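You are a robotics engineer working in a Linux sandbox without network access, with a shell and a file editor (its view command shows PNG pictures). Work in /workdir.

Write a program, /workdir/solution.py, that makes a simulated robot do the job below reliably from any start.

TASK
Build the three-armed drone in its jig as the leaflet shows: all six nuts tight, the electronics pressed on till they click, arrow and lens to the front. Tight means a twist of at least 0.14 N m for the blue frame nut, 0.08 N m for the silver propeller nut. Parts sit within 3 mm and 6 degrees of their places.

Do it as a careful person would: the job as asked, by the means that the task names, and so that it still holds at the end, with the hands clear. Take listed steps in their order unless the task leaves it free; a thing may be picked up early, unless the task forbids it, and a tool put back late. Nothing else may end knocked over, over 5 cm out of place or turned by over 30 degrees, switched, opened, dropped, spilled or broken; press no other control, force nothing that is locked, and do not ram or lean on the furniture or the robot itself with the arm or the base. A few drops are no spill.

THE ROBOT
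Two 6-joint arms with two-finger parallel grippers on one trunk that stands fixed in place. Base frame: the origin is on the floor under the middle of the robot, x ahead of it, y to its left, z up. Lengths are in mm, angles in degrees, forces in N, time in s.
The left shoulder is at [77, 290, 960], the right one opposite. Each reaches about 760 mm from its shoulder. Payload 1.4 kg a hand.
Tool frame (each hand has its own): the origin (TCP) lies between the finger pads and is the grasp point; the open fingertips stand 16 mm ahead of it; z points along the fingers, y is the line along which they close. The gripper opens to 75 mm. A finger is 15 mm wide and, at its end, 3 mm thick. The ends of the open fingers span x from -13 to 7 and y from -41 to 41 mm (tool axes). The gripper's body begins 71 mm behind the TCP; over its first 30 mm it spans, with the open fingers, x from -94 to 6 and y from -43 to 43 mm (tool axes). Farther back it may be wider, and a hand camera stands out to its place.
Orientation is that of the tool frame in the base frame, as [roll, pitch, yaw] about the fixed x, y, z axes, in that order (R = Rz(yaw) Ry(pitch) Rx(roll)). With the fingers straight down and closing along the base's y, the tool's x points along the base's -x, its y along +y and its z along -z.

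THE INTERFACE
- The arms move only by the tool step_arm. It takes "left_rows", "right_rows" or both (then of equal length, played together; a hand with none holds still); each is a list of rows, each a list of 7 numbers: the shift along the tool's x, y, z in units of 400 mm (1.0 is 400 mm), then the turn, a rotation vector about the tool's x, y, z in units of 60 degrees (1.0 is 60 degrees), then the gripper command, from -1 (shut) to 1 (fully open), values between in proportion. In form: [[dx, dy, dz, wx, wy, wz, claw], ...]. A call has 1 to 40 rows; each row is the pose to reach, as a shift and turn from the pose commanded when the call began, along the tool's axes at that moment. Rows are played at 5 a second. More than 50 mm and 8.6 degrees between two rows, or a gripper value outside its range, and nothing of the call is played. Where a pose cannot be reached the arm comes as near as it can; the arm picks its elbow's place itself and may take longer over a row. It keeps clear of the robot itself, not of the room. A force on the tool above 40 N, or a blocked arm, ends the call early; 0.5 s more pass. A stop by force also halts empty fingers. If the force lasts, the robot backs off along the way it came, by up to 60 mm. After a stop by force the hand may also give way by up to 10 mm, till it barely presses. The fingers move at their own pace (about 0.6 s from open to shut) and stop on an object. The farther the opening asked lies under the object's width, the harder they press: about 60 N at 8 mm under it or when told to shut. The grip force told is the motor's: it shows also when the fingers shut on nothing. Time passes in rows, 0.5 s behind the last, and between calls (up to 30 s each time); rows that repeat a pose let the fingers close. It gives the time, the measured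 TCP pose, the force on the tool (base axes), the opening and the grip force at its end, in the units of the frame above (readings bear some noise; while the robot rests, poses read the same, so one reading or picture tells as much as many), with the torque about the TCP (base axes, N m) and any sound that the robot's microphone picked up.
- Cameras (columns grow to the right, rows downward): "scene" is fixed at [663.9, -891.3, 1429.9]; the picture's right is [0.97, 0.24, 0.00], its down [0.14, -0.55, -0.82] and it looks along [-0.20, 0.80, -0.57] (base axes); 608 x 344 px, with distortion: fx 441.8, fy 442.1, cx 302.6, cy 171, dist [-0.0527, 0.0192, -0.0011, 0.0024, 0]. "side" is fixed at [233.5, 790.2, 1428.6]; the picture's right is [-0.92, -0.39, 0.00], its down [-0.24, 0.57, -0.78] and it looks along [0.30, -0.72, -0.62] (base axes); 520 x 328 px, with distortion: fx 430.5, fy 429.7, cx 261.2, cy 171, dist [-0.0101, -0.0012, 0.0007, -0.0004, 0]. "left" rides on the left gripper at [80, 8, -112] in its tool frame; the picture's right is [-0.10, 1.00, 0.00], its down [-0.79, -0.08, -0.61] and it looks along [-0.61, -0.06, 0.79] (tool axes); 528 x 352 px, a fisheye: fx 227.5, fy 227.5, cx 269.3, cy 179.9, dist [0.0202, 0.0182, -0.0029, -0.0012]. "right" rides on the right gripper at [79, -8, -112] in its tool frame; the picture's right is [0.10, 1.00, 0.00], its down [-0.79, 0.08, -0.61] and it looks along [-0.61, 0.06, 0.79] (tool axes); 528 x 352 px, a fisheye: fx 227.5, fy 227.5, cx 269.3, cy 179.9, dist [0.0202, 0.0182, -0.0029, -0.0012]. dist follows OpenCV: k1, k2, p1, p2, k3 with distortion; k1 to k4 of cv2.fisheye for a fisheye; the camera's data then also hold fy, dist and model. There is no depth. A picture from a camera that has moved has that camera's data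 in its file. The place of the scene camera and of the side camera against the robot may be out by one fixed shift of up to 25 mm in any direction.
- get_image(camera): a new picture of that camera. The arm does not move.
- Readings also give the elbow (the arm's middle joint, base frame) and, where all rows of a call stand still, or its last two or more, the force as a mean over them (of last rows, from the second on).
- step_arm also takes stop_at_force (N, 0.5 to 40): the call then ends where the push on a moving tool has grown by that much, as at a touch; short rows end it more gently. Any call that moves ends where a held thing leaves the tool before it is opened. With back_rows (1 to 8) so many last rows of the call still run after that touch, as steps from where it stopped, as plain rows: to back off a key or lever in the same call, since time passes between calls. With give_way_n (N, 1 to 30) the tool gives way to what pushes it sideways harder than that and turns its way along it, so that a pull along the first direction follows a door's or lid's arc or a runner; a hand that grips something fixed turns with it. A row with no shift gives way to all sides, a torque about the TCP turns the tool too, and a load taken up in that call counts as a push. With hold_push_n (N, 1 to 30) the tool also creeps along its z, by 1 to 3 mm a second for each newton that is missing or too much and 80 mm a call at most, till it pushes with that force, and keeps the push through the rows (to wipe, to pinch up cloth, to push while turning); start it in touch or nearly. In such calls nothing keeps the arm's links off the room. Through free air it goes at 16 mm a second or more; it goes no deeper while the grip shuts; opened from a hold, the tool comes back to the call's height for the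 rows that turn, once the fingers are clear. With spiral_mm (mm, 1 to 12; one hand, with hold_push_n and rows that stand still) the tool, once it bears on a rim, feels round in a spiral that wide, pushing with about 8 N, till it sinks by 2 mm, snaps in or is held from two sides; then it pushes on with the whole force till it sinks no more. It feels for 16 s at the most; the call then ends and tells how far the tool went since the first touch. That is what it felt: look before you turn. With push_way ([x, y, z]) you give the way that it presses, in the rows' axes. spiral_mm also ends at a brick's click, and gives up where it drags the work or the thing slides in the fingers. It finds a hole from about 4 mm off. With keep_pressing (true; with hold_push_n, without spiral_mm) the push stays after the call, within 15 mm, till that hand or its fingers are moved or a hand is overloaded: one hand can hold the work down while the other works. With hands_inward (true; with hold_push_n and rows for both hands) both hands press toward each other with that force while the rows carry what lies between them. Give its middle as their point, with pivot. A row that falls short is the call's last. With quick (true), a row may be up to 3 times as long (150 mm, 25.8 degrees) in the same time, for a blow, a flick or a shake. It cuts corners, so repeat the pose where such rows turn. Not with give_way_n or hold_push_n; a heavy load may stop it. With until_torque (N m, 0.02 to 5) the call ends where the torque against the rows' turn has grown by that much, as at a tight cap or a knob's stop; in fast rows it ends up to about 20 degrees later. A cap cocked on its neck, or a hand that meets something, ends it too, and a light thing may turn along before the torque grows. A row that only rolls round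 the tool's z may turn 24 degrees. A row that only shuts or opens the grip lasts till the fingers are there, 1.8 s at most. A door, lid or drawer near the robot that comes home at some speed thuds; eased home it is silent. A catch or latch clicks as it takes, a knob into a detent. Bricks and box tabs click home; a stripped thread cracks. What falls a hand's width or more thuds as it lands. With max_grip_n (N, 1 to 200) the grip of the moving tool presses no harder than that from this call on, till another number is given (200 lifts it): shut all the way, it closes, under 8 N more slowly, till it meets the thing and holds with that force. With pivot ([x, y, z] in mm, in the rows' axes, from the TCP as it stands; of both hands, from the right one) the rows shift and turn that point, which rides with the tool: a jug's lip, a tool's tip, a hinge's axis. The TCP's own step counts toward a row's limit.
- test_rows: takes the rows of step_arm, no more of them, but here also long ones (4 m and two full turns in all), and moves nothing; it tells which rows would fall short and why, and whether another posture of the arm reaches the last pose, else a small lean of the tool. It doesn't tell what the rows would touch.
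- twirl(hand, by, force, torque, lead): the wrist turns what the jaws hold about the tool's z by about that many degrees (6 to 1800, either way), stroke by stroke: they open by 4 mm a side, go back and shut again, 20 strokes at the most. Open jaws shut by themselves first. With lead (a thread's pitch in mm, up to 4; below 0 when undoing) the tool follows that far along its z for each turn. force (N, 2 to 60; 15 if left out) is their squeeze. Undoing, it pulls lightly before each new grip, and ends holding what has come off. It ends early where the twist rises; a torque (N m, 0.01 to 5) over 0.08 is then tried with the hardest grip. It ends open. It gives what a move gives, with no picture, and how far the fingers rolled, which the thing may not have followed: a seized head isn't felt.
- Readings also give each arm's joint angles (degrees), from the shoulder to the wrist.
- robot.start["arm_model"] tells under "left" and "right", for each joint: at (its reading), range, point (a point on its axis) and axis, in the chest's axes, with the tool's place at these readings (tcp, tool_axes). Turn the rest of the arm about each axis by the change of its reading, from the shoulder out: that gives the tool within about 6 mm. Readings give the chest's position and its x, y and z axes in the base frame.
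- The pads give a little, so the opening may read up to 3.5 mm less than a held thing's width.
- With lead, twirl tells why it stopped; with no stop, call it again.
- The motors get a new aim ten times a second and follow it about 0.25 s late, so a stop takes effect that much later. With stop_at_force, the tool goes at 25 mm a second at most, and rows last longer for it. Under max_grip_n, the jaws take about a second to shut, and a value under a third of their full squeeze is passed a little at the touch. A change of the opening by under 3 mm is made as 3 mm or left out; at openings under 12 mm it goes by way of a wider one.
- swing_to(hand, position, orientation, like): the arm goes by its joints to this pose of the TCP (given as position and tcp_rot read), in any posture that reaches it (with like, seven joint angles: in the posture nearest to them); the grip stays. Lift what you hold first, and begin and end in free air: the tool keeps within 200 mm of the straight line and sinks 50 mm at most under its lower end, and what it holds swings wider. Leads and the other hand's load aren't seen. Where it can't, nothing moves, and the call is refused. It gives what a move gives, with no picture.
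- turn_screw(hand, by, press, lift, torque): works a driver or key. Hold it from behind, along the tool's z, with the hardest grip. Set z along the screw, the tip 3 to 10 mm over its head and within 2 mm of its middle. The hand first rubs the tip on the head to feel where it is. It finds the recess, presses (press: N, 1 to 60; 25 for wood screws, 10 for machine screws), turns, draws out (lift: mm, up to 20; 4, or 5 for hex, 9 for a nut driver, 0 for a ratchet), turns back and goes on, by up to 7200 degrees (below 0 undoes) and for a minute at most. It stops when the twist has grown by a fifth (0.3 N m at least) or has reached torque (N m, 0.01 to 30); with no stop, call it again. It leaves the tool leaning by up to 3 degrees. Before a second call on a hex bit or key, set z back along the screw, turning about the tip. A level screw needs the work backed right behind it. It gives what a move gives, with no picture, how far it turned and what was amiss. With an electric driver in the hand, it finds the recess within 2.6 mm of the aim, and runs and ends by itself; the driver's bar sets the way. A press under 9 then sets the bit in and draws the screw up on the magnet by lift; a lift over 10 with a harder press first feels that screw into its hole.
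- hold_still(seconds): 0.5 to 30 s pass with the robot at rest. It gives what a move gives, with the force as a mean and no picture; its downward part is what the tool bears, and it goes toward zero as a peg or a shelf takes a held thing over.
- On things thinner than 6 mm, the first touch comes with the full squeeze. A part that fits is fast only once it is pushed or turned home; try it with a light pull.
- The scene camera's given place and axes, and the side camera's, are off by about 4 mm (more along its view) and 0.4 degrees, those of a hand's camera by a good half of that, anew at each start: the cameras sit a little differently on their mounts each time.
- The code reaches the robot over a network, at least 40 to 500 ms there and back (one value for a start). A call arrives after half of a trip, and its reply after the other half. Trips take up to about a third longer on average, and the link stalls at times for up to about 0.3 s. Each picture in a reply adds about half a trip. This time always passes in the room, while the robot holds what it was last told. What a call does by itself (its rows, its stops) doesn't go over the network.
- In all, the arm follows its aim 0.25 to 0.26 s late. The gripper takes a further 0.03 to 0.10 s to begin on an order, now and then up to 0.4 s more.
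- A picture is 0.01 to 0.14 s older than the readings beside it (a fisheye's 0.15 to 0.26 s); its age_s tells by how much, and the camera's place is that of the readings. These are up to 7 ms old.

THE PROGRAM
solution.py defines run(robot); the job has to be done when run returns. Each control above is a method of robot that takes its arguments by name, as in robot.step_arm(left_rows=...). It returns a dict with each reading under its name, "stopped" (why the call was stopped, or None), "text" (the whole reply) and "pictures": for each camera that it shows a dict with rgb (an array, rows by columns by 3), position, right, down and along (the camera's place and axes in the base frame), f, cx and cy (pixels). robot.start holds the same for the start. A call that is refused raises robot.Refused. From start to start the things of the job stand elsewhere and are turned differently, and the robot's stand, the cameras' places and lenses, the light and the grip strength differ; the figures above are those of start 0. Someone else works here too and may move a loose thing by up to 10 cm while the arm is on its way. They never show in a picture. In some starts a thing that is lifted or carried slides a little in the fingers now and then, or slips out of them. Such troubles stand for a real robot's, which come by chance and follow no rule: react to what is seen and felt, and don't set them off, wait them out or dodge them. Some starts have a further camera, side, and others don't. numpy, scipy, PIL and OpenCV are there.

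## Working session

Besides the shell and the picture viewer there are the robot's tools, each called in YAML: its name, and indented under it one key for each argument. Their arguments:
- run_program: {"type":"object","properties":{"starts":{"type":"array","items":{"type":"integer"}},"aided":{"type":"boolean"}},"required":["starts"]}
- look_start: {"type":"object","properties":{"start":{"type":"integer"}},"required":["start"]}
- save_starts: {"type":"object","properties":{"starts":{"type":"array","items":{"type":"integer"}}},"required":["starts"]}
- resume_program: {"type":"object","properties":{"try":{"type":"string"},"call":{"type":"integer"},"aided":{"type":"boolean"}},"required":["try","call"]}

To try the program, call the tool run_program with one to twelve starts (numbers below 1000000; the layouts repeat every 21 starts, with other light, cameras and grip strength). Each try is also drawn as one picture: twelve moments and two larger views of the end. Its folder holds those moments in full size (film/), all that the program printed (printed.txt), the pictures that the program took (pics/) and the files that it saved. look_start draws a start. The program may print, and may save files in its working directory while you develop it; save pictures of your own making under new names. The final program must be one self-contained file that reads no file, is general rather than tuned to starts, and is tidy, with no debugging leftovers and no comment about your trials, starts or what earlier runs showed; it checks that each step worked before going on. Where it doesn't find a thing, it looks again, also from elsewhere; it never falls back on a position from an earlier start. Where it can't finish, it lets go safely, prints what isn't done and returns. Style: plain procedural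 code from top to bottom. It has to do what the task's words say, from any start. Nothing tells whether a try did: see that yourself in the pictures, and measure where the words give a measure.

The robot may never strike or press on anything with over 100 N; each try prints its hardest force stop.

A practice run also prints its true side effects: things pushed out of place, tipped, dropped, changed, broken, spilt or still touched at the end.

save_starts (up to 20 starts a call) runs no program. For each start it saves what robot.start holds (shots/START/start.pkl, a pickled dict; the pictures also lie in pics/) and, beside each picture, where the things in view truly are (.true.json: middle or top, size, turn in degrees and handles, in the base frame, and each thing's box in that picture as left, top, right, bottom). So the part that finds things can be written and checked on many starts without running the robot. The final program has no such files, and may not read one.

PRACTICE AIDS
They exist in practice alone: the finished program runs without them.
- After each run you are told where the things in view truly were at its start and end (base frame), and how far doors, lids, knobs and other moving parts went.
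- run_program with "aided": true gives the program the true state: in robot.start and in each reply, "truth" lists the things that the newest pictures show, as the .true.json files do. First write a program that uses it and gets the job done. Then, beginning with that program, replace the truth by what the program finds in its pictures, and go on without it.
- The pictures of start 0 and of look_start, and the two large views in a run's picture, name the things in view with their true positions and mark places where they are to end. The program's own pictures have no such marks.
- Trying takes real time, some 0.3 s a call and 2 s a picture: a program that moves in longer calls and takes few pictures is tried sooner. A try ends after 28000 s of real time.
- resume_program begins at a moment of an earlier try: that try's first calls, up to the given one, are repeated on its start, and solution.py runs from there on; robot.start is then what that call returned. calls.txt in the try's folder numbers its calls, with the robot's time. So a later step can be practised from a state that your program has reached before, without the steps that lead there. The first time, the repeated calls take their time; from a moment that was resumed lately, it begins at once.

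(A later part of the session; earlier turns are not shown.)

```bash
cd /workdir; cat src/i_handling.py
```

```text
# ---------------------------------------------------------------- taking and putting parts

LEAD_IN = np.array([0.7, 0.5, -1.0, 0.5, 0.5, 0.7])
# How a part may have turned in the fingers (tool axes), how freely it is fitted from there, and how much better it must fit.
# Only a propeller can turn about other lines than the closing one, and the silver nut shows too faintly to tell.
SLIDES = [((0, 0, 0), (0.5, 1.5, 0.5), 0.06), *[((0, y, 0), (3, 10, 2), 0.15) for y in (0, -10, 10, -20, 20)]]
OWN_SLIDES = {"propeller": SLIDES + [((x, 0, z), (10, 10, 20), 0.25) for z in (0, -12, 12, -24, 24, -36, 36) for x in (0, -12, 12)],
              "propeller nut": []}
# Places to try round a peg, along and across the hand's heading; the cameras tell the first less well.
SEARCH = [(0, 0), (1.3, 0), (-1.3, 0), (0, 0), (2.2, 0.8), (-2.2, -0.8), (0, 1.2), (0, -1.2)]


def refit_held(job, views, part):
    """Corrects a held part's pose in the fingers, also where it has slid. Only a second view tells its distance well."""
    form, tool, axes = SHAPES[part["kind"]], views[0]["tool"], views[0]["at"][:3, :3]
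    others, prior, pinch = bodies(job, near=tool[:3, 3]), tool @ part["grip"], carry(tool, [1, 0, 11])
    at, share = fit(views[:1], form, prior, [0.5, 0.5, 0.1, 1, 0.3, 0.3], others, (3, 2, 1.5), pinch, prior, axes)
    for turn, turns, gain in OWN_SLIDES.get(part["kind"], SLIDES) * in_view(job, dict(part, at=prior), views[0]):
        if share < 0.9 * part["share"]:
            start = slide(views[0], form, about(pinch, turn=tool[:3, :3] @ turn) @ prior, 11, others)
            slid, more = fit(views[:1], form, start, [1.2, 0.7, 1.2, *turns], others, (5, 4, 3, 2, 1.5), pinch, prior, tool[:3, :3])
            if more > max(share + gain, 0.35):
                at, share = slid, more
                say("    slid", gap(inverse(tool) @ at, inverse(tool) @ prior), share)  #DBG
    part["share"] = min(max(share, 0.55), 0.95 * part["share"] + 0.05 * share)
    if len(views) > 1:
        ray, best, views[1]["near"] = unit(pinch - views[0]["at"][:3, 3]), (0, at), views[1]["near"][:1] + views[0]["near"]
        for shift in (0, -2, 2, -4, 4):
            trial, _ = fit(views, form, pose(shift * ray) @ at, [0.4, 0.4, 2, 0.7, 0.5, 0.5], others, (3, 2, 1.5), pinch, at, axes)
            good, count = (m[0, 0] for m in adjust([(views[1], [])], [(form, trial, [freedom(pinch, np.zeros(6))])], others, (1.5,)))
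            score = good * count / (count + 15) - 0.01 * abs(shift)
            best = (score, trial) if score > best[0] else best
        say("    depth", best[0], count, (best[1] - at)[:3, 3] @ ray)  #DBG
        at = best[1] if best[0] > 0.15 else at
    part["grip"] = inverse(tool) @ at
    say("    held", gap(part["grip"], inverse(tool) @ prior), share)  #DBG


def tip_height(tool):
    return carry(tool, [[7, 0, 15], [-5, 0, 15]])[:, 2].min()


def descend(job, hand, at, height=16.0, lead=0.0, **options):
    """Comes down slowly onto a pose; with a lead, each joint turns the same way at the end, whatever its friction."""
    way = line(above(hand, at, height), at, 2.5)
    for k, share in enumerate(lead * np.clip(1 - np.arange(len(way)) / 5, 0, 1)):
        way[k] = tool_for(hand, joints_for(hand, way[k])[0] + share * LEAD_IN)
    return move(job, hand, line(wish(job, hand), way[0], 12) + way + [at], **options)


def reach_round(job, hand, part, grasp):
    """Brings the open fingers round a part, touching the ground once for its height. Gives the last view."""
    trim, drop, foot = np.array([0, 0, -2.5]), None, carry(part["at"], SHAPES[part["kind"]]["a"])[:, 2].min()
    flat = grasp["blade"] or foot < MAT_TOP + 2.5 and lean(part["at"]) < 2.5
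    ground = foot if flat and not grasp["blade"] else ground_under(job, carry(tool_on(part["at"], grasp), [7, 0, 15]))
    hover, slant = 14, 1 - tool_on(part["at"], grasp)[2, 2] ** 2
    for attempt in range(7):
        goal = tool_on(part["at"], grasp)
        clear = 0 if grasp["blade"] else tip_height(goal) - ground
        touch = not hover and flat and clear < (12 if drop is None else 2)
        descend(job, hand, pose(np.r_[trim[:2], -clear - 10] if touch else trim) @ above(hand, goal, hover), 26 if touch else 16)
        view = snap(job, hand)
        drop = ground - tip_height(view["tool"]) if touch else drop
        if abs(drop or 0) > 7:
            raise Setback(f"the fingers stop on something beside the {part['kind']}")
        place_view(job, view, raised(view["tool"], drop or 0))
        if in_view(job, part, view):
            part["share"] = refit(job, part, [view], [2, 2, 0.1 + slant, 0.5, 0.5, 2] if flat else [3, 3, 2, 1, 1, 2], 6)
        miss = gap(above(hand, tool_on(part["at"], grasp), hover), view["tool"])[:3]
        say("  miss", miss, part["share"], drop, clear)  #DBG
        if part["share"] < 0.3:
            job["in_vain"].append(part)
            raise Setback(f"the {part['kind']} is not where it was")
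        off = np.abs([miss @ np.cross(view["tool"][:3, 1], UP), miss @ view["tool"][:3, 1], miss[2] * (clear >= 2)])
        if not hover and (off < np.array([1.5 + 2.5 * slant * (not grasp["blade"]), 1.8, 1.0]) + 0.25 * attempt).all():
            return view
        trim = trim + (np.r_[0.6 * miss[:2], -drop] if touch else 0.6 * miss)
        hover *= off[1] > 4
    raise Setback(f"the fingers do not get round the {part['kind']}")


def take(job, hand, part, grasp, alike):
    """Picks a part up with a grasp, and from then on counts it as held with an alike one. A grasp that fails loses merit."""
    arm, before, form = job[hand], part["at"], SHAPES[part["kind"]]
    park(job, other(hand))
    travel(job, hand, above(hand, tool_on(before, grasp), 45), min(grasp["width"] + 14, 75))
    view = observe(job, hand)
    share = part["share"] = refit(job, part, [view], [6, 6, 1.5, 1, 1, 5], 14)
    say("take", part["kind"], hand, grasp["name"], share, gap(part["at"], before), part["at"][:3, 3])  #DBG
    truth(job, part["at"][:3, 3])  #DBG
    if share < 0.45 or np.linalg.norm(gap(part["at"], before)[:2]) > 12:
        job["in_vain"].append(part)
        raise Setback(f"the {part['kind']} is not where it was")
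    if part["kind"] in ("camera", "controller") and turned_round(job, part, view):
        job["target"] = None
        raise Setback(f"the {part['kind']} faces another way than it seemed to")
    if strike_gone(job, view):
        raise Setback(f"something near the {part['kind']} has been moved")
    stake = 3 * np.array([g["way"][0] == grasp["way"][0] and abs(g["way"][1] - grasp["way"][1]) <= 10 for g in form["grasps"]])
    form["merit"] -= stake
    seen = inverse(reach_round(job, hand, part, grasp)["tool"]) @ tool_on(part["at"], grasp)
    for force in (6, 200) if grasp["rough"] else (200,):
        move(job, hand, [0, 0], max_grip_n=force)
    say("  width", arm["width"], gap(seen, np.eye(4)))  #DBG
    if not (0 if grasp["blade"] else 0.3 if grasp["rough"] else 0.9) * grasp["width"] - 3 < arm["width"] < grasp["width"] + 3:
        job["in_vain"] += [part] * (not grasp["rough"])
        raise Setback(f"the fingers did not close on the {part['kind']}")
    form["merit"] += stake * (not grasp["blade"])
    grip = pose(seen[:3, 3] * [1, 0, 1], turn_of(seen) * [0, 1, 0]) @ inverse(rolled_back(alike) @ alike["tool"])
    part.update(state="held", grip=grip, width=arm["width"], at=tool_on(part["at"], grasp) @ grip)
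    arm["held"] = part
    slide_to(job, hand, above(hand, true_pose(job, hand), 20), 5)
    if not grasp["rough"]:
        refit_held(job, [snap(job, hand)], part)


def let_go(job, hand):
    arm, part = job[hand], job[hand]["held"]
    part.update(state="loose", at=true_pose(job, hand) @ part["grip"])
    arm["held"] = None
    back_off(job, hand, 9 if arm["width"] > 1.5 else 22)


def back_off(job, hand, wider=9):
    """Stops bearing on anything, opens the fingers a little and raises them."""
    at, opening = true_pose(job, hand), min(job[hand]["width"] + wider, 75)
    move(job, hand, [at, at, opening, opening], max_grip_n=200)
    slide_to(job, hand, above(hand, at, 35), 5)


def put_down(job, hand, stage):
    """Sets the held part down on the mat, and notes that it has to be found anew."""
    part = job[hand]["held"]
    at = stage @ inverse(part["grip"])
    park(job, other(hand))
    travel(job, hand, above(hand, at, 16))
    descend(job, hand, raised(at, -9 if job[hand]["width"] > 1.5 else -4), 20)
    say("  put down", gap(true_pose(job, hand), at), job[hand]["force"])  #DBG
    let_go(job, hand)
    forget(job, part, stage[:3, 3])


def comb(job, hand, part, tools, force):
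    """Draws the tips of shut fingers, bearing down with a force, along a way that moves a part."""
    say("COMB", part["kind"], hand, carry(inverse(part["at"]), carry(tools[0], [1, 0, 15])), lean(tools[0] @ pose(turn=[0, 180, 0])))  #DBG
    park(job, other(hand))
    travel(job, hand, above(hand, tools[0], 45), 0)
    descend(job, hand, above(hand, tools[0], 22), 14)
    view, before = observe(job, hand), part["at"]
    if refit(job, part, [view], [6, 6, 0.3, 0.7, 0.7, 5], 14) > 0.3 and np.linalg.norm(gap(part["at"], before)[:2]) < 12:
        tools = pose((gap(part["at"], before) + gap(true_pose(job, hand), view["tool"]))[:3] * [1, 1, 0]) @ tools
        descend(job, hand, raised(tools[0], -5), 26)
        say("  comb down", gap(true_pose(job, hand), tools[0]), gap(part["at"], before))  #DBG
        snap(job, hand)  #DBG
        move(job, hand, [pushed(hand, tool, carry(tool, [1, 0, 15]), -force * UP) for tool in (tools[0], tools[0], *tools)])
        say("  combed", gap(true_pose(job, hand), tools[-1]), job[hand]["force"])  #DBG
        snap(job, hand)  #DBG
    back_off(job, hand, 0)
    forget(job, part, part["at"][:3, 3])


def look_both(job, hand, both=True):
    """Pictures of a hand's camera and, if asked, of the other one, fitted to the jig, the drone and what the hand holds."""
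    views, part = [snap(job, name) for name in (hand, other(hand))[:1 + both]], job[hand]["held"]
    if sight(job, views)[0] < 0.45 and sight(job, views, True).max() < 0.3:
        raise Setback("the drone does not look as it should")
    if part:
        refit_held(job, views, part)
    say("    drone", gap(inverse(job["jig"]) @ job["parts"][0]["at"], np.eye(4)))  #DBG
    return views


def misfit(job, hand, seat, slant=np.eye(4), anew=True):
    """Shift and turn that would bring the held part onto its seat, as the cameras show both, and the part's place."""
    part = job[hand]["held"]
    at = (look_both(job, hand, "twist" not in seat)[0] if anew else observe(job, hand))["tool"] @ part["grip"]
    miss = offset(part["kind"], at, slant @ raised(goal_of(seat), seat["rest"]))
    say("  misfit", job["robot"].n, miss, "F", job[hand]["force"], "lag", gap(job[hand]["read"], job[hand]["aim"])[:3], "at", carry(inverse(job["jig"]), at[:3, 3]))  #DBG
    return miss, at[:3, 3]


def line_up(job, hand, seat, slant=np.eye(4)):
    """Holds the part right over its seat, with the other hand watching unless it is a nut. Gives the wish that would seat it."""
    height, part = seat["entry"] + 4.5, job[hand]["held"]
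    at = raised(slant @ goal_of(seat) @ inverse(part["grip"]), seat["rest"] + height - 2.5)
    travel(job, hand, above(hand, at, 22))
    watch = None if "twist" in seat else best_watch(job, hand, part, raised(at, -2), height)
    if watch is not None:
        travel(job, other(hand), watch, 75)
        say("  watch", watch[:3, 3], gap(true_pose(job, other(hand)), watch))  #DBG
    for gain in (1.0, 0.7, 0.5):
        descend(job, hand, at, 20, 1)
        miss, place = misfit(job, hand, seat, slant)
        miss[2] += height
        at = about(place, gain * miss[:3], gain * miss[3:]) @ wish(job, hand)
        if np.linalg.norm(miss[:2]) < 1.5 and np.abs(miss[2:]).max() < 1.5:
            break
    return raised(at, -height)


def onto_peg(job, hand, seat):
    """Lowers the held part onto its peg, hop by hop where it stays on the tip. Gives the last misfit."""
    home, entry, entered = line_up(job, hand, seat), seat["entry"], False
    across = unit(home[:3, 1] * [1, 1, 0])
    for along, aside in SEARCH:
        if not entered:
            descend(job, hand, raised(home, entry - 4.5), 25, 1)
            miss, place = misfit(job, hand, seat)
        if entered or miss[2] > 2.2 - entry:
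            if entered:
                slide_to(job, hand, raised(home, 12), 2.5)
            slide_to(job, hand, raised(home, -3.5), 2.5, 1)
            miss, place = misfit(job, hand, seat)
            entered = miss[2] > 12 - entry
        if is_down(seat, miss):
            if "skew" in seat:
                slide_to(job, hand, about(place, turn=(np.clip(miss[5], -1.5, 1.5) + seat["skew"]) * UP) @ wish(job, hand), rest=1)
            break
        shift = miss[:3] * [1, 1, 0] + (along * np.cross(across, UP) + aside * across) * (not entered)
        home = about(place, 0.7 * shift, 0.7 * miss[3:] * UP) @ home
    return miss


def onto_thread(job, hand, seat):
    """Rests a nut on its screw beside the hole, to learn how high it is held, and feels for the hole. Tells whether it sank."""
    home, part, entry = line_up(job, hand, seat), job[hand]["held"], seat["entry"]
    across = unit(home[:3, 1] * [1, 1, 0])
    beside = np.array([pose(side * across) @ raised(home, entry - 5) for side in (4.5, -4.5)])
    descend(job, hand, beside[room(beside, obstacles(job), part["width"], part["width"])[0].argmax()], 20, 1)
    error = np.clip(misfit(job, hand, seat, anew=False)[0][2] + entry, -4, 4)
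    say("  TIP", error)  #DBG
    truth(job, goal_of(seat)[:3, 3], "nut")  #DBG
    home, part["grip"] = raised(home, -error), pose(error * UP @ home[:3, :3]) @ part["grip"]
    for span in (7, 8, 8):
        descend(job, hand, raised(home, -2.5), 20, 1)
        miss, place = misfit(job, hand, seat, anew=False)
        if miss[2] < -entry / 2:
            at = pose(miss[:3] * [1, 1, 0]) @ pushed(hand, true_pose(job, hand), place, -3 * UP)
            move(job, hand, [pose(span * np.sin(a) * np.cross(across, UP) + 0.6 * span * np.sin(8 * a) * across) @ at
                             for a in np.linspace(0, 2 * np.pi, 33)])
            slide_to(job, hand, raised(true_pose(job, hand), -5), 2.5, 1)
            say("  WIGGLE")  #DBG
            miss = misfit(job, hand, seat, anew=False)[0]
        truth(job, goal_of(seat)[:3, 3], "nut")  #DBG
        if miss[2] > -entry / 2 and np.linalg.norm(miss[:2]) < 6.5:
            return True
        home = pose(0.3 * miss[:3] * [1, 1, 0]) @ home
    return False


def into_pocket(job, hand, seat, choice):
    """Dips a corner of the held part into its pocket, pushes it into the pocket's corner and levels it. Gives the misfit."""
    part, goal, (a, b), ways = job[hand]["held"], raised(goal_of(seat), seat["rest"]), POCKETS[seat["kind"]][2:], []
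    points = obstacles(job)
    for x, y in itertools.product((1, -1), repeat=2):
        corner, way, turn = carry(goal, [x * a, y * b, 0]), goal[:3, :3] @ [x, y, 0], goal[:3, :3] @ np.degrees([-y / b, x / a, 0])
        tool = raised(about(corner, -1.7 * way, turn) @ goal @ inverse(part["grip"]), seat["entry"] - 2)
        free = min(*room(tool[None], points, part["width"], part["width"])[0], 5) + reach_rating(hand, tool, 25, 3)
        ways.append((free, corner, way, turn))
    _, corner, way, turn = sorted(ways, key=lambda entry: -entry[0])[choice % 3]
    say("  corner", [round(w[0], 1) for w in ways], way)  #DBG
    descend(job, hand, raised(line_up(job, hand, seat, about(corner, -1.7 * way, turn)), seat["entry"] - 5), 25, 1)
    at, shares = true_pose(job, hand), [*np.linspace(0, 1, 8), 1]
    move(job, hand, [pushed(hand, at, corner, 2.2 * share * way - 1.2 * UP) for share in shares])
    at = true_pose(job, hand)
    move(job, hand, [pushed(hand, about(corner, turn=-share * turn) @ at, corner, (2 - 1.5 * share) * way - (1 + 3 * share) * UP)
                     for share in shares])
    return misfit(job, hand, seat)[0]


def is_down(seat, miss):
    return miss[2] > -seat.get("fall", min(3.5, 0.5 * seat["entry"])) and np.linalg.norm(miss[:2]) < 3


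def insert(job, hand, seat):
    """Brings the held part down on its seat, and presses it home if it has to click."""
    clicks = job["clicks"]
    for attempt in range(5 if seat["kind"] in POCKETS else 2):
        if "twist" in seat:
            if onto_thread(job, hand, seat):
                return
            continue
        miss = into_pocket(job, hand, seat, attempt) if seat["kind"] in POCKETS else onto_peg(job, hand, seat)
        if seat["clicks"] and job["clicks"] == clicks and (is_down(seat, miss) or np.linalg.norm(miss[:2]) < 1.2):
            press(job, hand, seat, 23)
            miss = miss if job["clicks"] > clicks else misfit(job, hand, seat)[0]
        if job["clicks"] > clicks or is_down(seat, miss):
            return
    raise Setback(f"the {seat['kind']} does not go onto its seat")


# ---------------------------------------------------------------- pressing parts home

def on_nose(seat):
    return seat["place"][0] < -55


def best_hold(job, hand, beside):
    """The pose in which a hand best holds a motor, clear of the other hand at a pose, and that motor's place; or None."""
    points, motors = obstacles(job), [carry(seat["part"]["at"], [82, 0, 18]) for seat in job["seats"] if seat["kind"] == "arm"]
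    tools = np.array([pinch_at(motor, bearing(hand, motor) + yaw, pitch)
                      for motor in motors for yaw in range(-105, 106, 15) for pitch in (*range(-10, 51, 10), 54, 58)])
    free = np.minimum(apart(hand, tools, beside[None]), apart(hand, raised(tools, 40), beside[None]))
    rating = reach_rating(hand, tools, 15, 8) + np.where(free > 20, np.minimum(free, 50) / 5, -np.inf) + 5 * -tools[:, 2, 2]
    for k in np.argsort(-rating)[:np.isfinite(rating).sum()]:
        if room(np.array([above(hand, tools[k], height) for height in (0, 15, 30)]), points, 27, 40)[0].min() > 1.5:
            say("  hold", hand, k * len(motors) // len(tools), free[k], rating[k])  #DBG
            return tools[k], motors[k * len(motors) // len(tools)]
    return None


def hold_down(job, hand):
    """Takes hold of a motor and bears on it, so that a push on the nose does not tip the drone. Tells whether it does."""
    tool, motor = best_hold(job, hand, true_pose(job, other(hand))) or (None, None)
    if tool is None or not route(job, hand, above(hand, tool, 40), 40):
        return False
    travel(job, hand, above(hand, tool, 40), 40)
    descend(job, hand, raised(tool, -2), 30)
    move(job, hand, [0, 0], max_grip_n=200)
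    if not 18 < job[hand]["width"] < 28:
        back_off(job, hand, 25)
        return False
    at = true_pose(job, hand)
    move(job, hand, [pushed(hand, at, motor, -force * UP) for force in (2, 4, 6, 8, 8)])
    state(job, hand, "  holding")  #DBG
    return True


def press(job, hand, seat, most):
    """Pushes down on a seat, harder and harder up to a force, until there is a click. Tells whether it could.

    On the nose the other hand holds the drone down; where it cannot, the tall antenna is pushed aslant, toward the jig's posts.
    """
    point, way, held = goal_of(seat)[:3, 3], -UP, on_nose(seat) and hold_down(job, other(hand))
    at, force, played, clicks = true_pose(job, hand), 2, True, job["clicks"]
    if on_nose(seat) and not held:
        if seat["kind"] != "antenna":
            return False
        point, way = carry(at, [1, 0, 12]), 0.35 * job["jig"][:3, 0] - UP
    while played and force < most and job["clicks"] == clicks:
        played = move(job, hand, [pushed(hand, at, point, (force + more) * way) for more in (1, 2, 3, 3)])
        force += 3
        say("  press", force, gap(true_pose(job, hand), at), job[hand]["force"])  #DBG
    move(job, hand, [pushed(hand, at, point, less * way) for less in (*range(force * played, 2, -3), 2, 2)])
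    say("  unloaded", gap(true_pose(job, hand), at), job[hand]["force"])  #DBG
    if held:
        back_off(job, other(hand))
    return True


def give(hand, tool, point):
    """How far the command has to lead a hand to press with 20 N. The robot takes a long lead for a blocked arm."""
    return np.linalg.norm(gap(pushed(hand, tool, point, -20 * UP), tool)[:3])


def press_on_top(job, seat):
    """Presses a part that rests on its seat with the tips of shut fingers; on the nose, so that the other hand can hold."""
    part, ways = seat["part"], []
    top, points = carry(part["at"], [0, 0, SHAPES[part["kind"]]["a"][:, 2].max()]), obstacles(job, part)
    for hand in HANDS:
        tools = np.array([tool_at(top, bearing(hand, top) + yaw, pitch) @ pose([-1 - 6 * np.tanh(pitch / 8), 0, -15])
                          for yaw in range(-105, 106, 15) for pitch in range(0, 51, 10)])
        tools = tools[(reach_rating(hand, tools, 30, 8) > -np.inf) & (room(tools, points, 0, 0)[0] > 1)]
        rating = reach_rating(hand, tools, 30, 8) + np.minimum(room(tools, points, 0, 0)[0], 5) + 10 * -tools[:, 2, 2]
        ways += [(value - max(give(hand, tool, top) - 110, 0), hand, tool) for value, tool in zip(rating, tools)]
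    ways.sort(key=lambda entry: -entry[0])
    hand, tool = next(((hand, tool) for _, hand, tool in ways if not on_nose(seat) or best_hold(job, other(hand), tool)), (None, None))
    if hand is None:
        raise Setback(f"no way to press the {part['kind']}")
    say("TOP PRESS", hand)  #DBG
    park(job, other(hand))
    travel(job, hand, above(hand, tool, 30), 0)
    descend(job, hand, raised(tool, 8), 20, 1)
    miss = gap(tool, observe(job, hand)["tool"])[:3] * [1, 1, 0]
    descend(job, hand, pose(miss - 5 * UP) @ tool, 28, 1)
    if not press(job, hand, seat, 30):
        raise Setback("the drone could not be held down")
    slide_to(job, hand, above(hand, true_pose(job, hand), 35), 5)


# ---------------------------------------------------------------- tightening nuts

def best_stroke(job, part, place):
    """The hand and the tool poses, 5 degrees apart, of the longest clockwise stroke round a nut, well clear of farther things."""
    level = [dict(p, at=goal_of(p["seat"])) if p["kind"] == "plate" and "seat" in p else p for p in job["parts"] if p is not part]
    points, best = obstacles(dict(job, parts=level)), (-np.inf, None, None)
    points = points[np.linalg.norm(points - place, axis=1) < 220]
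    farther = points[np.linalg.norm(points - place, axis=1) > 40]
    for hand, pitch in itertools.product(HANDS, range(0, 56, 5)):
        tools = np.array([pinch_at(place + part["seat"]["pinch"] * UP, bearing(hand, place) + yaw, pitch) for yaw in range(150, -151, -5)])
        tools, clear = tools @ pose([1.5, 0, 0]), np.zeros(len(tools))
        usable = np.minimum(ease(hand, tools), ease(hand, raised(tools, 12)) + 4) > 10
        usable[usable] = np.min(room(tools[usable], points, 15, 27), 0) > 1.5
        clear[usable] = room(tools[usable], farther, 15, 27)[0]
        for least in (1.5, 3.5, 5.5):
            for first, last in np.flatnonzero(np.diff(np.r_[0, clear > least, 0])).reshape(-1, 2):
                count = min(last - first, 39)
                first, worth = np.clip(11, first, last - count), count - pitch / 5 + 4 * least
                if count > 5 and worth > best[0]:
                    best = (worth, hand, tools[first:first + count])
    return best[1:]


def paced(hand, tools):
    """Poses along a way (its first left out) between which no joint turns faster than the hand can follow."""
    q, pace = joints_for(hand, tools)[0], [5, 5, 6, 7, 8, 20] / (1 + np.array([0, 1, 1, 1, 0, 0]) * (180 - lean(tools[0])) / 40)
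    effort = np.r_[0, np.cumsum((np.abs(np.diff(q, axis=0)) / pace).max(1))]
    return [tool_for(hand, [np.interp(share, effort, joint) for joint in q.T]) for share in np.linspace(0, effort[-1], int(effort[-1]) + 2)[1:]]


def round_nut(job, seat, part):
    """Brings open fingers round a nut. Gives the hand, its stroke, and a shift that makes up for the arm's lag."""
    place = goal_of(seat)[:3, 3]
    hand, stroke = best_stroke(job, part, place)
    if hand is None:
        raise Setback(f"no room to turn the {part['kind']}")
    say("stroke", hand, len(stroke) * 5, lean(stroke[0] @ pose(turn=[0, 180, 0])))  #DBG
    park(job, other(hand))
    travel(job, hand, above(hand, stroke[0], 30), 27)
    descend(job, hand, raised(stroke[0], -1), 25)
    view = observe(job, hand)
    trim = np.r_[gap(stroke[0], true_pose(job, hand))[:2], max(2 - (180 - lean(stroke[0])) / 6, -2)]
    say("  at nut", gap(view["tool"], stroke[0]), trim)  #DBG
    stroke = pose(goal_of(seat)[:3, 3] - place - gap(view["tool"], true_pose(job, hand))[:3]) @ stroke
    descend(job, hand, pose(trim) @ stroke[0], 10)
    return hand, stroke, trim


def tighten(job, seat, part):
    """Runs a nut down in a light grip, and slowly in a firm one at the end, until it twice stands against the twist asked for."""
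    hand, stroke, trim = round_nut(job, seat, part)
    arm, k, twist, firm, slow = job[hand], min(len(stroke) - 1, 10), np.inf, 0, 4 * (seat["turned"] > 0)
    move(job, hand, paced(hand, pose(trim) @ stroke[:k + 1]), quick=True)
    twists = []  #DBG
    for _ in range(130):
        if k >= len(stroke) - 2 or twist >= seat["twist"]:
            move(job, hand, [27, *paced(hand, pose(trim) @ stroke[k::-1]), 27], quick=True)
            say("  back", gap(stroke[0], true_pose(job, hand))[:3], trim)  #DBG
            trim, k = np.clip(trim + 0.4 * gap(stroke[0], true_pose(job, hand))[:3], -3, [3, 3, 4]), 0
        way = pose(trim) @ stroke[k:]
        if slow:
            played = move(job, hand, [0, *paced(hand, way[:2]), *paced(hand, way[1:3])], max_grip_n=seat["squeeze"][1])
        else:
            played = move(job, hand, [0] + paced(hand, way), quick=True, max_grip_n=seat["squeeze"][0], until_torque=0.09)
        steps = max(np.argmin([np.linalg.norm(gap(at, wish(job, hand))[3:]) for at in way]), 1)
        seat["turned"], k, twist = seat["turned"] + 5 * steps * (arm["width"] > 10), k + steps, arm["torque"][2]
        firm = (firm + (twist >= seat["twist"])) * (slow > 0)
        slow = 2 if not played or twist >= seat["twist"] / 2 else max(slow - 1, 0)
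        twists.append(twist)  #DBG
        say("  stroke", seat["turned"], k, "w", arm["width"], "T", arm["torque"], "F", arm["force"], gap(true_pose(job, hand), stroke[k]), slow)  #DBG
        if arm["width"] < 10:
            raise Setback(f"the fingers lost the {part['kind']}")
        if firm == 2 or seat["turned"] > 14 * 360:
            break
    if firm < 2:
        raise Setback(f"the {part['kind']} does not get tight")
    say("TIGHT", seat["turned"], "free %.2f" % np.median(twists[:-4] or [0]), np.array(twists[-5:]))  #DBG
    back_off(job, hand)
    return hand
```

```bash
cd /workdir; cat src/j_survey.py src/k_build.py
```

```text
# ---------------------------------------------------------------- looking round

def begin(robot):
    """The job's record: the hands, the model of their errors, and the parts found so far."""
    job = dict(robot=robot, troubles=(Setback, robot.Refused), clicks=0, unheard=0, jig=None, parts=[], lost=[], in_vain=[], to_come=[],
               drags=0, target=None, model=np.r_[0, 0, 0, ERRORS, ERRORS], doubt=np.diag(np.r_[30, 30, 8, ERRORS_SPREAD, ERRORS_SPREAD] ** 2), left={}, right={})
    take_readings(job, robot.start)
    for hand in HANDS:
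        picture = robot.start["pictures"][hand]
        job[hand].update(aim=job[hand]["read"], opening=75.0, held=None, mount=find_mount(job, hand, picture), lens=make_view(picture))
        level = tool_at(SHOULDER[hand] + [390, 0, -110])
        learn(job, lambda model: (level, true_pose(job, hand, level, model)), np.diag([2, 2, 1, 1e4, 1e4, 1e4]))
    return job


def look_at(job, hand, point, distance=270, twist=0, pitch=-5):
    """Takes a hand to where its camera shows a point clear of the fingers, about as asked, and takes a picture."""
    asked = [(d, slant, t, p) for d in range(distance, 560, 25) for slant in (10, 18, 25) for t in (twist, twist / 2, 0)
             for p in range(-20, 46, 5)]
    asked.sort(key=lambda a: (a[0] - distance) / 4 + abs(a[1] - 14) + abs(a[2] - twist) + abs(a[3] - pitch))
    for d, slant, t, p in asked:
        at = tool_at(point, bearing(hand, point) + t, p) @ pose(
            [d * np.sin(np.radians(slant)) - 80, 0, 112 - d * np.cos(np.radians(slant))])
        if at[2, 3] > MAT_TOP + 115 and ease(hand, at) > 10:
            break
    park(job, other(hand))
    travel(job, hand, at, 75)
    return snap(job, hand)


def set_jig(job, at):
    seat = dict(base=dict(at=at), place=(0, 0, 0), yaw=0)
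    job.update(jig=at, parts=[dict(kind="lower plate", state="fitted", at=at, seat=seat, play=[1.5, 1.5, 0.3, 0.6, 0.6, 1.2])])


def spot_jig(job, point):
    """Looks at a point; tells the jig's likeliest pose in that picture and the share of its edges found there."""
    stand = merged([(SHAPES["jig"], np.eye(4)), (SHAPES["lower plate"], np.eye(4))])
    view, best = look_at(job, nearer_hand(point), [*point, MAT_TOP], 320), (0, None)
    mask_out(view, view["near"])
    for score, at in search([view], stand, np.eye(4), pose([*point, MAT_TOP + 1]), (250, 250), range(0, 360, 8), 2):
        for turn in (0, 180):
            at = at @ pose(turn=[0, 0, turn])
            share = fit([view], stand, slide(view, stand, at, 36, rolls=(-5, -2.5, 0, 2.5, 5)), [12, 12, 12, 5, 5, 5],
                        reaches=(8, 6, 4, 3, 2, 1.5), pivot=view["tool"][:3, 3], prior=at)[1]
            say("jig?", score, share, at[:3, 3], heading(at))  #DBG
            best = (share, at) if share > best[0] else best
    return best


def find_jig(job):
    """Looks for the jig from several places. Tells whether it was found."""
    for point in ([450, 60], [450, -60], [430, 300], [430, -300], [600, 150], [600, -150], [280, 100], [280, -100]):
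        share, at = spot_jig(job, point)
        if share > 0.6 and np.linalg.norm(at[:2, 3] - point) > 100:
            share, at = spot_jig(job, at[:2, 3])
        if share > 0.7:
            job["model"][:3] = at[0, 3], at[1, 3], heading(at)
            set_jig(job, at)
            return True
    return False


def survey(job, spots=((-70, 170), (-330, -165, 0, 165, 330)), **more):
    """Pictures of the whole mat and its surroundings."""
    points = [carry(job["jig"], [x, y, 0]) for k, y in enumerate(spots[1]) for x in spots[0][::(-1) ** k]]
    views = []
    for hand in HANDS:
        for point in points:
            if nearer_hand(point) == hand:
                views.append(look_at(job, hand, point, **more))
                sight(job, views[-1:])
    return views


def calibrate(job):
    """Learns the jig's place and the arms' errors from pictures of the jig, taken in different postures."""
    views = []
    for hand in HANDS:
        for k, (distance, twist, pitch) in enumerate(((270, 0, 0), (240, 75, -5), (240, -75, -5), (240, 0, 40))):
            views.append(look_at(job, hand, carry(job["jig"], [20, 0, 0]), distance, twist, pitch))
            sight(job, views[-1:], wide=k < 3)
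            set_jig(job, jig_pose(job["model"]))
    job["doubt"][:3], job["doubt"][:, :3] = 0, 0
    for view in views:
        if view["seen"] is not None:
            place_view(job, view, job["jig"] @ view["seen"])
    return [view for view in views if view["seen"] is not None]


def table_area(job):
    return job["jig"] @ pose([52, 0, -1]), (240, 430)


def look_for(job, point, **more):
    """Looks for the missing parts round a point, from one place and, while they are missing or doubtful, from others."""
    views, known = [], {id(part): part for part in job["parts"]}
    for twist in (0, 50, -50):
        job["parts"] = [part for part in job["parts"] if id(part) in known or not doubtful(part)]
        if any(missing(job, kind) for kind in KIT):
            views.append(look_at(job, nearer_hand(point), [*point[:2], MAT_TOP], twist=twist, **more))
            sight(job, views[-1:])
            strike_gone(job, views[-1])
            find_parts(job, views, pose([*point[:2], MAT_TOP]), (160, 160))


def look_again(job, wanted):
    """Looks for lost parts where they were last and then, as long as one is wanted, everywhere."""
    for _ in range(12):
        if job["lost"]:
            look_for(job, job["lost"].pop(), distance=240)
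    for spots, twist in ((((-70, 170), (-330, -165, 0, 165, 330)), 30), (((-120, 40, 200), (-370, -220, -70, 70, 220, 370)), -30)):
        if wanted():
            find_parts(job, survey(job, spots, distance=230, twist=twist), *table_area(job))


def loose(job, kind):
    return [part for part in job["parts"] if upright(part["kind"]) == kind and part["state"] == "loose"]


# ---------------------------------------------------------------- the leaflet's steps
# A seat: the kind of part, which earlier seat's part bears it (0 is the lower plate) and its place and heading there,
# how high over that the part rests until it is pressed or turned home, and how much higher it first meets the seat.
# For an arm also how far it is set askew on its pin, since tightening the nuts drags it the other way.
# For a nut also the seat of the part under it, how high it is pinched, the light and the firm squeeze, and the twist to reach.

TIGHT = [0.3, 0.3, 0.4, 0.3, 0.3, 0.3]


def seat_for(kind, on, place, yaw=0, rest=0.0, entry=0.0, play=TIGHT, clicks=False, **more):
    return dict(kind=kind, on=on, place=place, yaw=yaw, rest=rest, entry=entry, play=play, clicks=clicks, **more)


def leaflet(base):
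    seats = [
        *[seat_for("arm", 0, (*stud, 30.7), yaw, entry=24, play=TIGHT[:5] + [2], skew=skew)
          for stud, yaw, skew in zip(STUDS, (90, -90, 0), (0.8, -1.5, 0.8))],
        seat_for("plate", 0, (0, 0, 40), entry=14.5, play=[0.4, 0.4, 1.5, 0.5, 10, 0.5]),
        *[seat_for("frame nut", 0, (*stud, 42.5), rest=5.5, entry=6.3, play=[0.3, 0.3, 10, 1, 1, 1], over=4, pinch=9.5, squeeze=(28, 200), twist=0.24) for stud in STUDS],
        *[seat_for(kind, 4, (*POCKETS[kind][:2], 3), rest=1.5, entry=4, clicks=True) for kind in ("battery", "controller", "camera", "receiver")],
        seat_for("antenna", 4, (-78, -21, 6.5), rest=2, entry=7, clicks=True),
        seat_for("GPS", 4, (38, -19, 27.7), rest=1.2, entry=6.7, clicks=True),
        *[seat_for("propeller", on, (82, 0, 26.3), 90, entry=19, play=[0.4, 0.4, 0.5, 1, 1, 360], fall=9) for on in (1, 2, 3)],
        *[seat_for("propeller nut", on, (82, 0, 34.3), rest=5, entry=5, play=[0.3, 0.3, 10, 1, 1, 1], over=13 + on, pinch=6.5, squeeze=(22, 40), twist=0.17) for on in (1, 2, 3)]]
    for seat in seats:
        seat.update(base=dict(at=goal_of(seats[seat["on"] - 1])) if seat["on"] else base, part=None, done=False, tries=0)
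    return [dict(base["seat"], kind=base["kind"], part=base, done=True, clicks=False)] + seats


def pick(job, part, way):
    """Picks a part up as a carry says."""
    say("PLAN", part["kind"], way[3], way[0], way[4][2, 3] > 760, way[1]["name"], way[4][:2, 3])  #DBG
    job["target"] = part
    take(job, way[3], part, *way[1:3])


def restage(job, part, way):
    pick(job, part, way)
    job["lost"].append(part["at"][:3, 3])
    put_down(job, *way[3:])
    job["target"] = None


def move_away(job, parts, place):
    """Takes the first of some parts for which there is a way to a spot far from a place. Tells whether there was one."""
    for part in parts:
        way = best_stage(job, part, last_seat(job, part["kind"]), place)[0]
        if way:
            restage(job, part, way)
            return True
    return False


def neighbours(job, part, at, within):
    """The other loose parts that come near to a part at a pose, the nearest first."""
    body = KDTree(carry(at, skin(SHAPES[part["kind"]]))[:, :2])
    others = [p for p in job["parts"] if p["state"] == "loose" and p is not part]
    far = np.array([body.query(carry(p["at"], skin(SHAPES[p["kind"]]))[:, :2])[0].min() for p in others])
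    return [others[k] for k in np.argsort(far) if far[k] < within]


def free_up(job, part):
    """If a part is hard to pick up, moves a neighbour that bars the way, or combs or drags the part. Tells whether it did."""
    kind, at, rating = part["kind"], part["at"], access(job, part)
    if rating > -22:
        return False
    near = neighbours(job, part, at, 160)
    alone = best_way(kind, at, [at], obstacles(job, part, *near), False)
    if alone and alone[0] > rating + 8:
        worst = min(near, key=lambda p: room_rating(kind, alone[1], at, carry(p["at"], skin(SHAPES[p["kind"]])), 12))
        if move_away(job, [worst], at[:3, 3]):
            return True
    force, (hand, tools) = 0.7, best_comb(job, part, max(rating + 6, -42)) if kind == "propeller" else (None, None)
    if kind == "propeller" and not hand and rating < -42 and reach_to(at[:3, 3]) > 650 and job["drags"] < 8:
        hand, tools = best_drag(job, part)
        force, job["drags"] = 2.5 if hand else force, job["drags"] + 1
    if not hand and (kind == "propeller" or rating < -30):
        hand, tools = best_comb(job, part, rating + 6)
    if hand:
        comb(job, hand, part, tools, force)
    return hand is not None or rating < -30 and kind != "propeller" and move_away(job, neighbours(job, part, at, 100), at[:3, 3])


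def clear_stage(job, part, seat):
    """Takes a loose part off the place where another one would best be set down on its way. Tells whether it did."""
    way = best_stage(dict(job, parts=[p for p in job["parts"] if p["state"] != "loose"]), part, seat)[0]
    return way is not None and move_away(job, neighbours(job, part, way[4], 60), way[4][:3, 3])


def set_up(job, part):
    """Rights a tipped part, or takes a step toward that. Tells whether it did."""
    way = best_way(part["kind"], part["at"], upright_goals(job, part, 3), obstacles(job, part), False, -25)
    if way is None and free_up(job, part):
        return True
    way = way or best_stage(job, part, last_seat(job, part["kind"]))[0]
    if way:
        restage(job, part, way)
    return way is not None


def bring_nearer(job):
    """Deals with one part that is tipped or would be hard to pick up when its turn has come. Tells whether there was one."""
    if any(set_up(job, part) for part in job["parts"] if part["state"] == "loose" and part["kind"] not in KIT):
        return True
    rated = [(access(by_then(job, last_seat(job, p["kind"])), p), p) for p in job["parts"] if p["state"] == "loose" and p["kind"] in KIT]
    for later, part in sorted(rated, key=lambda entry: entry[0]):
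        if later < -22 or later < min(access(job, part) - 5, -2):
            say("HARD", part["kind"], later, access(job, part), part["at"][:2, 3])  #DBG
            if free_up(job, part):
                return True
            way = best_stage(job, part, last_seat(job, part["kind"]))[0]
            if way:
                restage(job, part, way)
                return True
    return False


def make_room(job):
    """Finds all parts, and brings the awkward ones nearer while the drone is not yet in the way."""
    wanted = sum(KIT.values())
    for part in filter(doubtful, job["parts"][1:]):
        forget(job, part, part["at"][:3, 3])
    for _ in range(22):
        try:
            recover(job)
            look_again(job, lambda: len(job["parts"]) - 1 < wanted)
            wanted = len(job["parts"]) - 1
            if not bring_nearer(job):
                return
        except job["troubles"] as reason:
            print(f"Setback: {reason}.")
            say("SETBACK", reason, job["robot"].n)  #DBG


def fetch(job, seat):
    """Picks up a part for a seat, by way of a handier place if need be. Gives the hand that holds it."""
    kind = seat["kind"]
    for staged in range(8):
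        look_again(job, lambda: not loose(job, kind))
        if any(set_up(job, part) for part in loose(job, kind) if part["kind"] != kind):
            continue
        parts = [part for part in loose(job, kind) if part["kind"] == kind]
        if not parts:
            raise Setback(f"no upright {kind} is to be seen")
        astray = [part for part in parts if np.linalg.norm(gap(part["at"], goal_of(seat))[:3]) < 25]
        ways = [(best_way(kind, part["at"], goals_of(seat), obstacles(job, part)), part) for part in astray or parts]
        way, part = max(ways, key=lambda entry: entry[0][0] if entry[0] else -np.inf)
        rating, exact = way[0] if way else -np.inf, True
        for _, candidate in ways if rating < -7 and (staged == 0 or not way) else ():
            first, onward = best_stage(job, candidate, seat)
            if first and min(onward, first[0] + 8) - 4 > rating:
                way, part, rating, exact = first, candidate, min(onward, first[0] + 8) - 4, False
        if rating < -14 and staged < 3 and free_up(job, part) or not way and clear_stage(job, part, seat):
            continue
        if not way:
            raise Setback(f"no way to reach the {kind}")
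        if exact:
            pick(job, part, way)
            if kind == "propeller":
                seat["yaw"] = heading(inverse(seat["base"]["at"]) @ way[4] @ way[2]["tool"] @ part["grip"])
            return way[3]
        restage(job, part, way)
    raise Setback(f"the {kind} cannot be brought within easy reach")


def is_seated(job, hand, seat, part, rest):
    """Looks, if need be from several places, whether a part sits on its seat, and notes where it is. None if it is not seen."""
    goal, best, views = raised(goal_of(seat), rest), (0, None), look_both(job, hand)
    starts = {"plate": [about([-7, 0, 0], turn=[0, tip, 0]) for tip in (0, -4.5, -9)],
              "propeller": [pose(turn=yaw * UP) for yaw in range(0, 180, 9)]}.get(part["kind"], [np.eye(4)])
    slack = [1.5, 1.5, 2, 1.5, 2.5, 8 if part["kind"] == "propeller" else 2]
    for twist in (None, 50, -50, 0):
        if twist is not None:
            views = views[-1:] + [look_at(job, hand, goal[:3, 3], 200, twist)]
            sight(job, views[-1:])
        best = max([best] + [fit_part(job, part, goal @ start, views, slack) for start in starts], key=lambda entry: entry[0])
        miss = offset(part["kind"], goal if best[1] is None else best[1], goal)
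        say("CHECK", part["kind"], best[0], miss)  #DBG
        truth(job, goal[:3, 3], {"frame nut": "blue", "propeller nut": "silver", "propeller": "orange"}.get(part["kind"], part["kind"]))  #DBG
        seated = np.linalg.norm(miss[:3]) < 3 and np.abs(miss[3:]).max() < 4 + max(seat["play"][3:5])
        if best[0] > 0.4 and seated:
            break
    part["at"] = best[1] if best[0] > 0.4 else goal
    return seated if best[0] > 0.4 else None


def stays_on(job, hand, seat, part, rest):
    """Looks whether a part is on its seat. If not, it has to be fetched again from where it is seen, or be looked for."""
    seated = is_seated(job, hand, seat, part, rest)
    if not seated:
        part["state"] = "loose"
        seat.update(part=None, done=False)
    if seated is None:
        forget(job, part, part["at"][:3, 3])
    return seated


def press_home(job):
    """Presses the electronics again, the last one first, until as many clicks hold as there are of them."""
    seats = [seat for seat in job["seats"] if seat["clicks"] and seat["part"]]
    for seat in seats[-1:] + seats[::-1]:
        if job["clicks"] < len(seats):
            if not stays_on(job, nearer_hand(goal_of(seat)[:3, 3]), seat, seat["part"], seat["rest"] / 2):
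                raise Setback(f"the {seat['kind']} has come off")
            press_on_top(job, seat)
    job["unheard"] += max(len(seats) - job["clicks"], 0)
    job["clicks"] = len(seats)


def put_on(job, seat):
    """Fetches a part, puts it on a seat and looks whether it stays there."""
    hand = fetch(job, seat)
    part, clicks = job[hand]["held"], job["clicks"]
    dump(job, "held%d" % index_of(job, seat))  #DBG
    insert(job, hand, seat)
    let_go(job, hand)
    job["target"] = None
    if "twist" in seat:
        part["at"] = raised(goal_of(seat), seat["rest"])
    elif job["clicks"] > clicks:
        is_seated(job, hand, seat, part, 0)
    elif not stays_on(job, hand, seat, part, seat["rest"]):
        raise Setback(f"the {part['kind']} is not on its seat")
    part.update(state="fitted", seat=seat, play=seat["play"])
    seat.update(part=part, turned=0)


def screw_on(job, seat):
    """Puts a nut on its screw and tightens it; after a setback, looks first how it and the part under it stand."""
    under, hand = job["seats"][seat["over"]], nearer_hand(goal_of(seat)[:3, 3])
    if seat["part"] and (seat["turned"] < 360 or seat["tries"] > 2):
        stays_on(job, hand, seat, seat["part"], seat["rest"] * (1 if seat["turned"] < 360 else 0.5))
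    if seat["tries"] > 1 and under["kind"] == "propeller":
        if seat["part"]:
            is_seated(job, hand, under, under["part"], 0)
        elif not stays_on(job, hand, under, under["part"], 0):
            raise Setback("a propeller has come off")
    if not seat["part"]:
        put_on(job, seat)
    dump(job, "rest%d" % index_of(job, seat))  #DBG
    hand = tighten(job, seat, seat["part"])
    seat["part"]["at"] = goal_of(seat)
    if under["kind"] == "plate":
        under["part"].update(at=goal_of(under), play=TIGHT)
    else:
        is_seated(job, hand, under, under["part"], 0)
    if seat["turned"] < 5 * 360 and is_seated(job, hand, seat, seat["part"], 0) is False:
        raise Setback(f"the {seat['kind']} has not run all the way down")


def fill(job, seat):
    """Puts a part on a seat, unless one is there already, and makes it fast."""
    seat["base"] = job["seats"][seat["on"]]["part"]
    if "twist" in seat:
        screw_on(job, seat)
    elif not seat["part"]:
        put_on(job, seat)
    press_home(job)
    seat["done"] = True


def recover(job):
    """After a setback: sets down what is held, clears the hands, and has the part in question looked for anew."""
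    for hand in HANDS:
        part = job[hand]["held"]
        if part:
            slide_to(job, hand, above(hand, true_pose(job, hand), 35), 5)
            put_down(job, hand, part["at"])
        elif true_pose(job, hand)[2, 3] < MAT_TOP + 100:
            back_off(job, hand, 9 * (job[hand]["opening"] == 0))
    if any(part is job["target"] for part in job["parts"]):
        forget(job, job["target"], job["target"]["at"][:3, 3])
    job["target"] = None


def assemble(job):
    """Goes through the leaflet's steps, trying each several times, as far as it gets."""
    troubled = False
    while True:
        seat = next((seat for seat in job["seats"] if not seat["done"]), None)
        if seat is None or seat["tries"] == 10:
            return
        seat["tries"] += 1
        if seat["tries"] == 1: dump(job, "seat%d" % index_of(job, seat))  #DBG
        try:
            if troubled:
                recover(job)
            fill(job, seat)
            troubled = False
        except job["troubles"] as reason:
            print(f"Setback: {reason}.")
            say("SETBACK", reason, job["robot"].n)  #DBG
            troubled = True


def run(robot):
    robot = Timed(robot)  #DBG
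    job = begin(robot)
    if not find_jig(job):
        print("Not done: the jig was not found.")
        return
    find_parts(job, calibrate(job) + survey(job), *table_area(job))
    job["seats"] = leaflet(job["parts"][0])
    make_room(job)
    assemble(job)
    for _ in range(3):
        try:
            recover(job)
            for hand in HANDS:
                park(job, hand)
            break
        except job["troubles"] as reason:
            print(f"Setback: {reason}.")
    left = [seat["kind"] for seat in job["seats"] if not seat["done"]] + ["a click of the electronics"] * job["unheard"]
    print("Not done: " + ", ".join(left) + "." if left else "The drone is built.")
    robot.report()  #DBG
```

```bash
cd /workdir; cat src/*.py | grep -v '#DBG' | awk '{l=length($0); if(l>120)a++; if(l>130)b++; if(l>140)c++; if(l>150)d++} END{print NR,a,b,c,d}'; for f in src/*.py; do grep -n -v '#DBG' $f | awk -v f=$f '{s=$0; sub(/^[0-9]+:/,"",s); if(length(s)>135) print f": "substr($0,1,60)" ("length(s)")"}'; done; cat dev/lint.py; cat dev/sub.py; python -c "import black" ; python -c "import yapf"; python -c "import autopep8"
```

```text
2349 159 61 19 5
src/c_models.py: 48:        rect(x0 - 90, x0, y0, y1), rect(x1, x1 + 90, y0,  (137)
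src/c_models.py: 78:    "jig": jig_shape(), "rest": rest_shape(), "table": ta (161)
src/c_models.py: 88:    "camera": shape([solid(rect(-8, 8, -9.3, 9.3), 0, 20. (136)
src/c_models.py: 90:    "antenna": shape([rod(5.7, 0, 8, BRASS), rod(1.8, 8,  (144)
src/e_kinematics.py: 8:CORNERS = np.array([[7, 0, -35], [45, 0, -125], [20, 0, -1 (146)
src/e_kinematics.py: 9:    (10, 50, -70), (-35, 48, -50), (-55, 48, -50), (-75, 4 (173)
src/f_motion.py: 107:        take_readings(job, job["robot"].swing_to(hand=ha (142)
src/g_finding.py: 132:        if part["state"] == "loose" and np.linalg.norm(g (137)
src/g_finding.py: 164:    found = search(views, SHAPES[kind], np.eye(4), area, (137)
src/h_planning.py: 14:                ((0, 0, 12), 44, (60, 75, 105, 120, 240,  (145)
src/h_planning.py: 17:                   *[((x, y, 10), 40, (a - 15, a, a + 15) (143)
src/h_planning.py: 95:        found.append((carry(form["rest"], point), width,  (145)
src/h_planning.py: 116:                        found.append(dict(tool=pinch_at( (137)
src/h_planning.py: 119:        form.update(grasps=found, fits={}, **{key: np.ar (142)
src/h_planning.py: 127:    return np.where(np.not_equal(grasp["blade"], 0)[..., (136)
src/h_planning.py: 149:        form["fits"][grasp["group"]] = room(raised(grasp (136)
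src/h_planning.py: 156:    free = min(*free, *room(np.array([raised(tool, heigh (138)
src/h_planning.py: 201:        hopes = reach_rating(hand, tool_on(at, form), 25 (142)
src/h_planning.py: 215:    return [raised(goal_of(dict(seat, yaw=yaw)), seat["r (144)
src/h_planning.py: 244:        on_mat = (np.abs(carry(inverse(job["jig"]), spot (142)
src/h_planning.py: 310:            ways.append((spots, bearing(hand, spots[0]), (136)
src/h_planning.py: 341:        tools, rating = np.array([pose(spot - low) @ tip (138)
src/h_planning.py: 351:    heights, (front, sides) = cv2.dilate(heights, cv2.ge (147)
src/h_planning.py: 436:    arm = [SHOULDER[hand] + 20 * out + a * UPPER * upper (136)
src/h_planning.py: 454:        if in_picture(view, project(view, mount[:3, 3] + (147)
src/i_handling.py: 391:        tools = np.array([pinch_at(place + part["seat"][ (139)
src/i_handling.py: 409:    return [tool_for(hand, [np.interp(share, effort, joi (144)
src/j_survey.py: 6:    job = dict(robot=robot, troubles=(Setback, robot.Refus (136)
src/j_survey.py: 7:               drags=0, target=None, model=np.r_[0, 0, 0,  (161)
src/k_build.py: 21:        *[seat_for("frame nut", 0, (*stud, 42.5), rest=5. (170)
src/k_build.py: 22:        *[seat_for(kind, 4, (*POCKETS[kind][:2], 3), rest (146)
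src/k_build.py: 26:        *[seat_for("propeller nut", on, (82, 0, 34.3), re (178)
src/k_build.py: 107:    rated = [(access(by_then(job, last_seat(job, p["kind (137)
import ast,builtins,sys,symtable
src=open(sys.argv[1] if len(sys.argv)>1 else '/workdir/solution.py').read(); top=symtable.symtable(src,'s','exec')
g={s.get_name() for s in top.get_symbols() if s.is_assigned() or s.is_imported() or s.is_namespace()}; used=set()
def walk(t):
    for s in t.get_symbols():
        if s.is_referenced() and (s.is_global() or t is top):
            used.add(s.get_name())
            if s.get_name() not in g and not hasattr(builtins,s.get_name()): print('undefined',s.get_name(),'in',t.get_name())
    for c in t.get_children(): walk(c)
walk(top); print('unused:',sorted(g-used))
def sub(p,old,new,cnt=1):
    p='/workdir/src/'+p; s=open(p).read(); assert old in s,(p,old); open(p,'w').write(s.replace(old,new) if cnt==0 else s.replace(old,new,cnt))
def cut(p,a,b,new):
    p='/workdir/src/'+p; s=open(p).read(); i=s.index(a); j=s.index(b,i) if b else len(s); open(p,'w').write(s[:i]+new+s[j:])Traceback (most recent call last):
  File "<string>", line 1, in <module>
    import black
ModuleNotFoundError: No module named 'black'
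Traceback (most recent call last):
  File "<string>", line 1, in <module>
    import yapf
ModuleNotFoundError: No module named 'yapf'
Traceback (most recent call last):
  File "<string>", line 1, in <module>
    import autopep8
ModuleNotFoundError: No module named 'autopep8'
```

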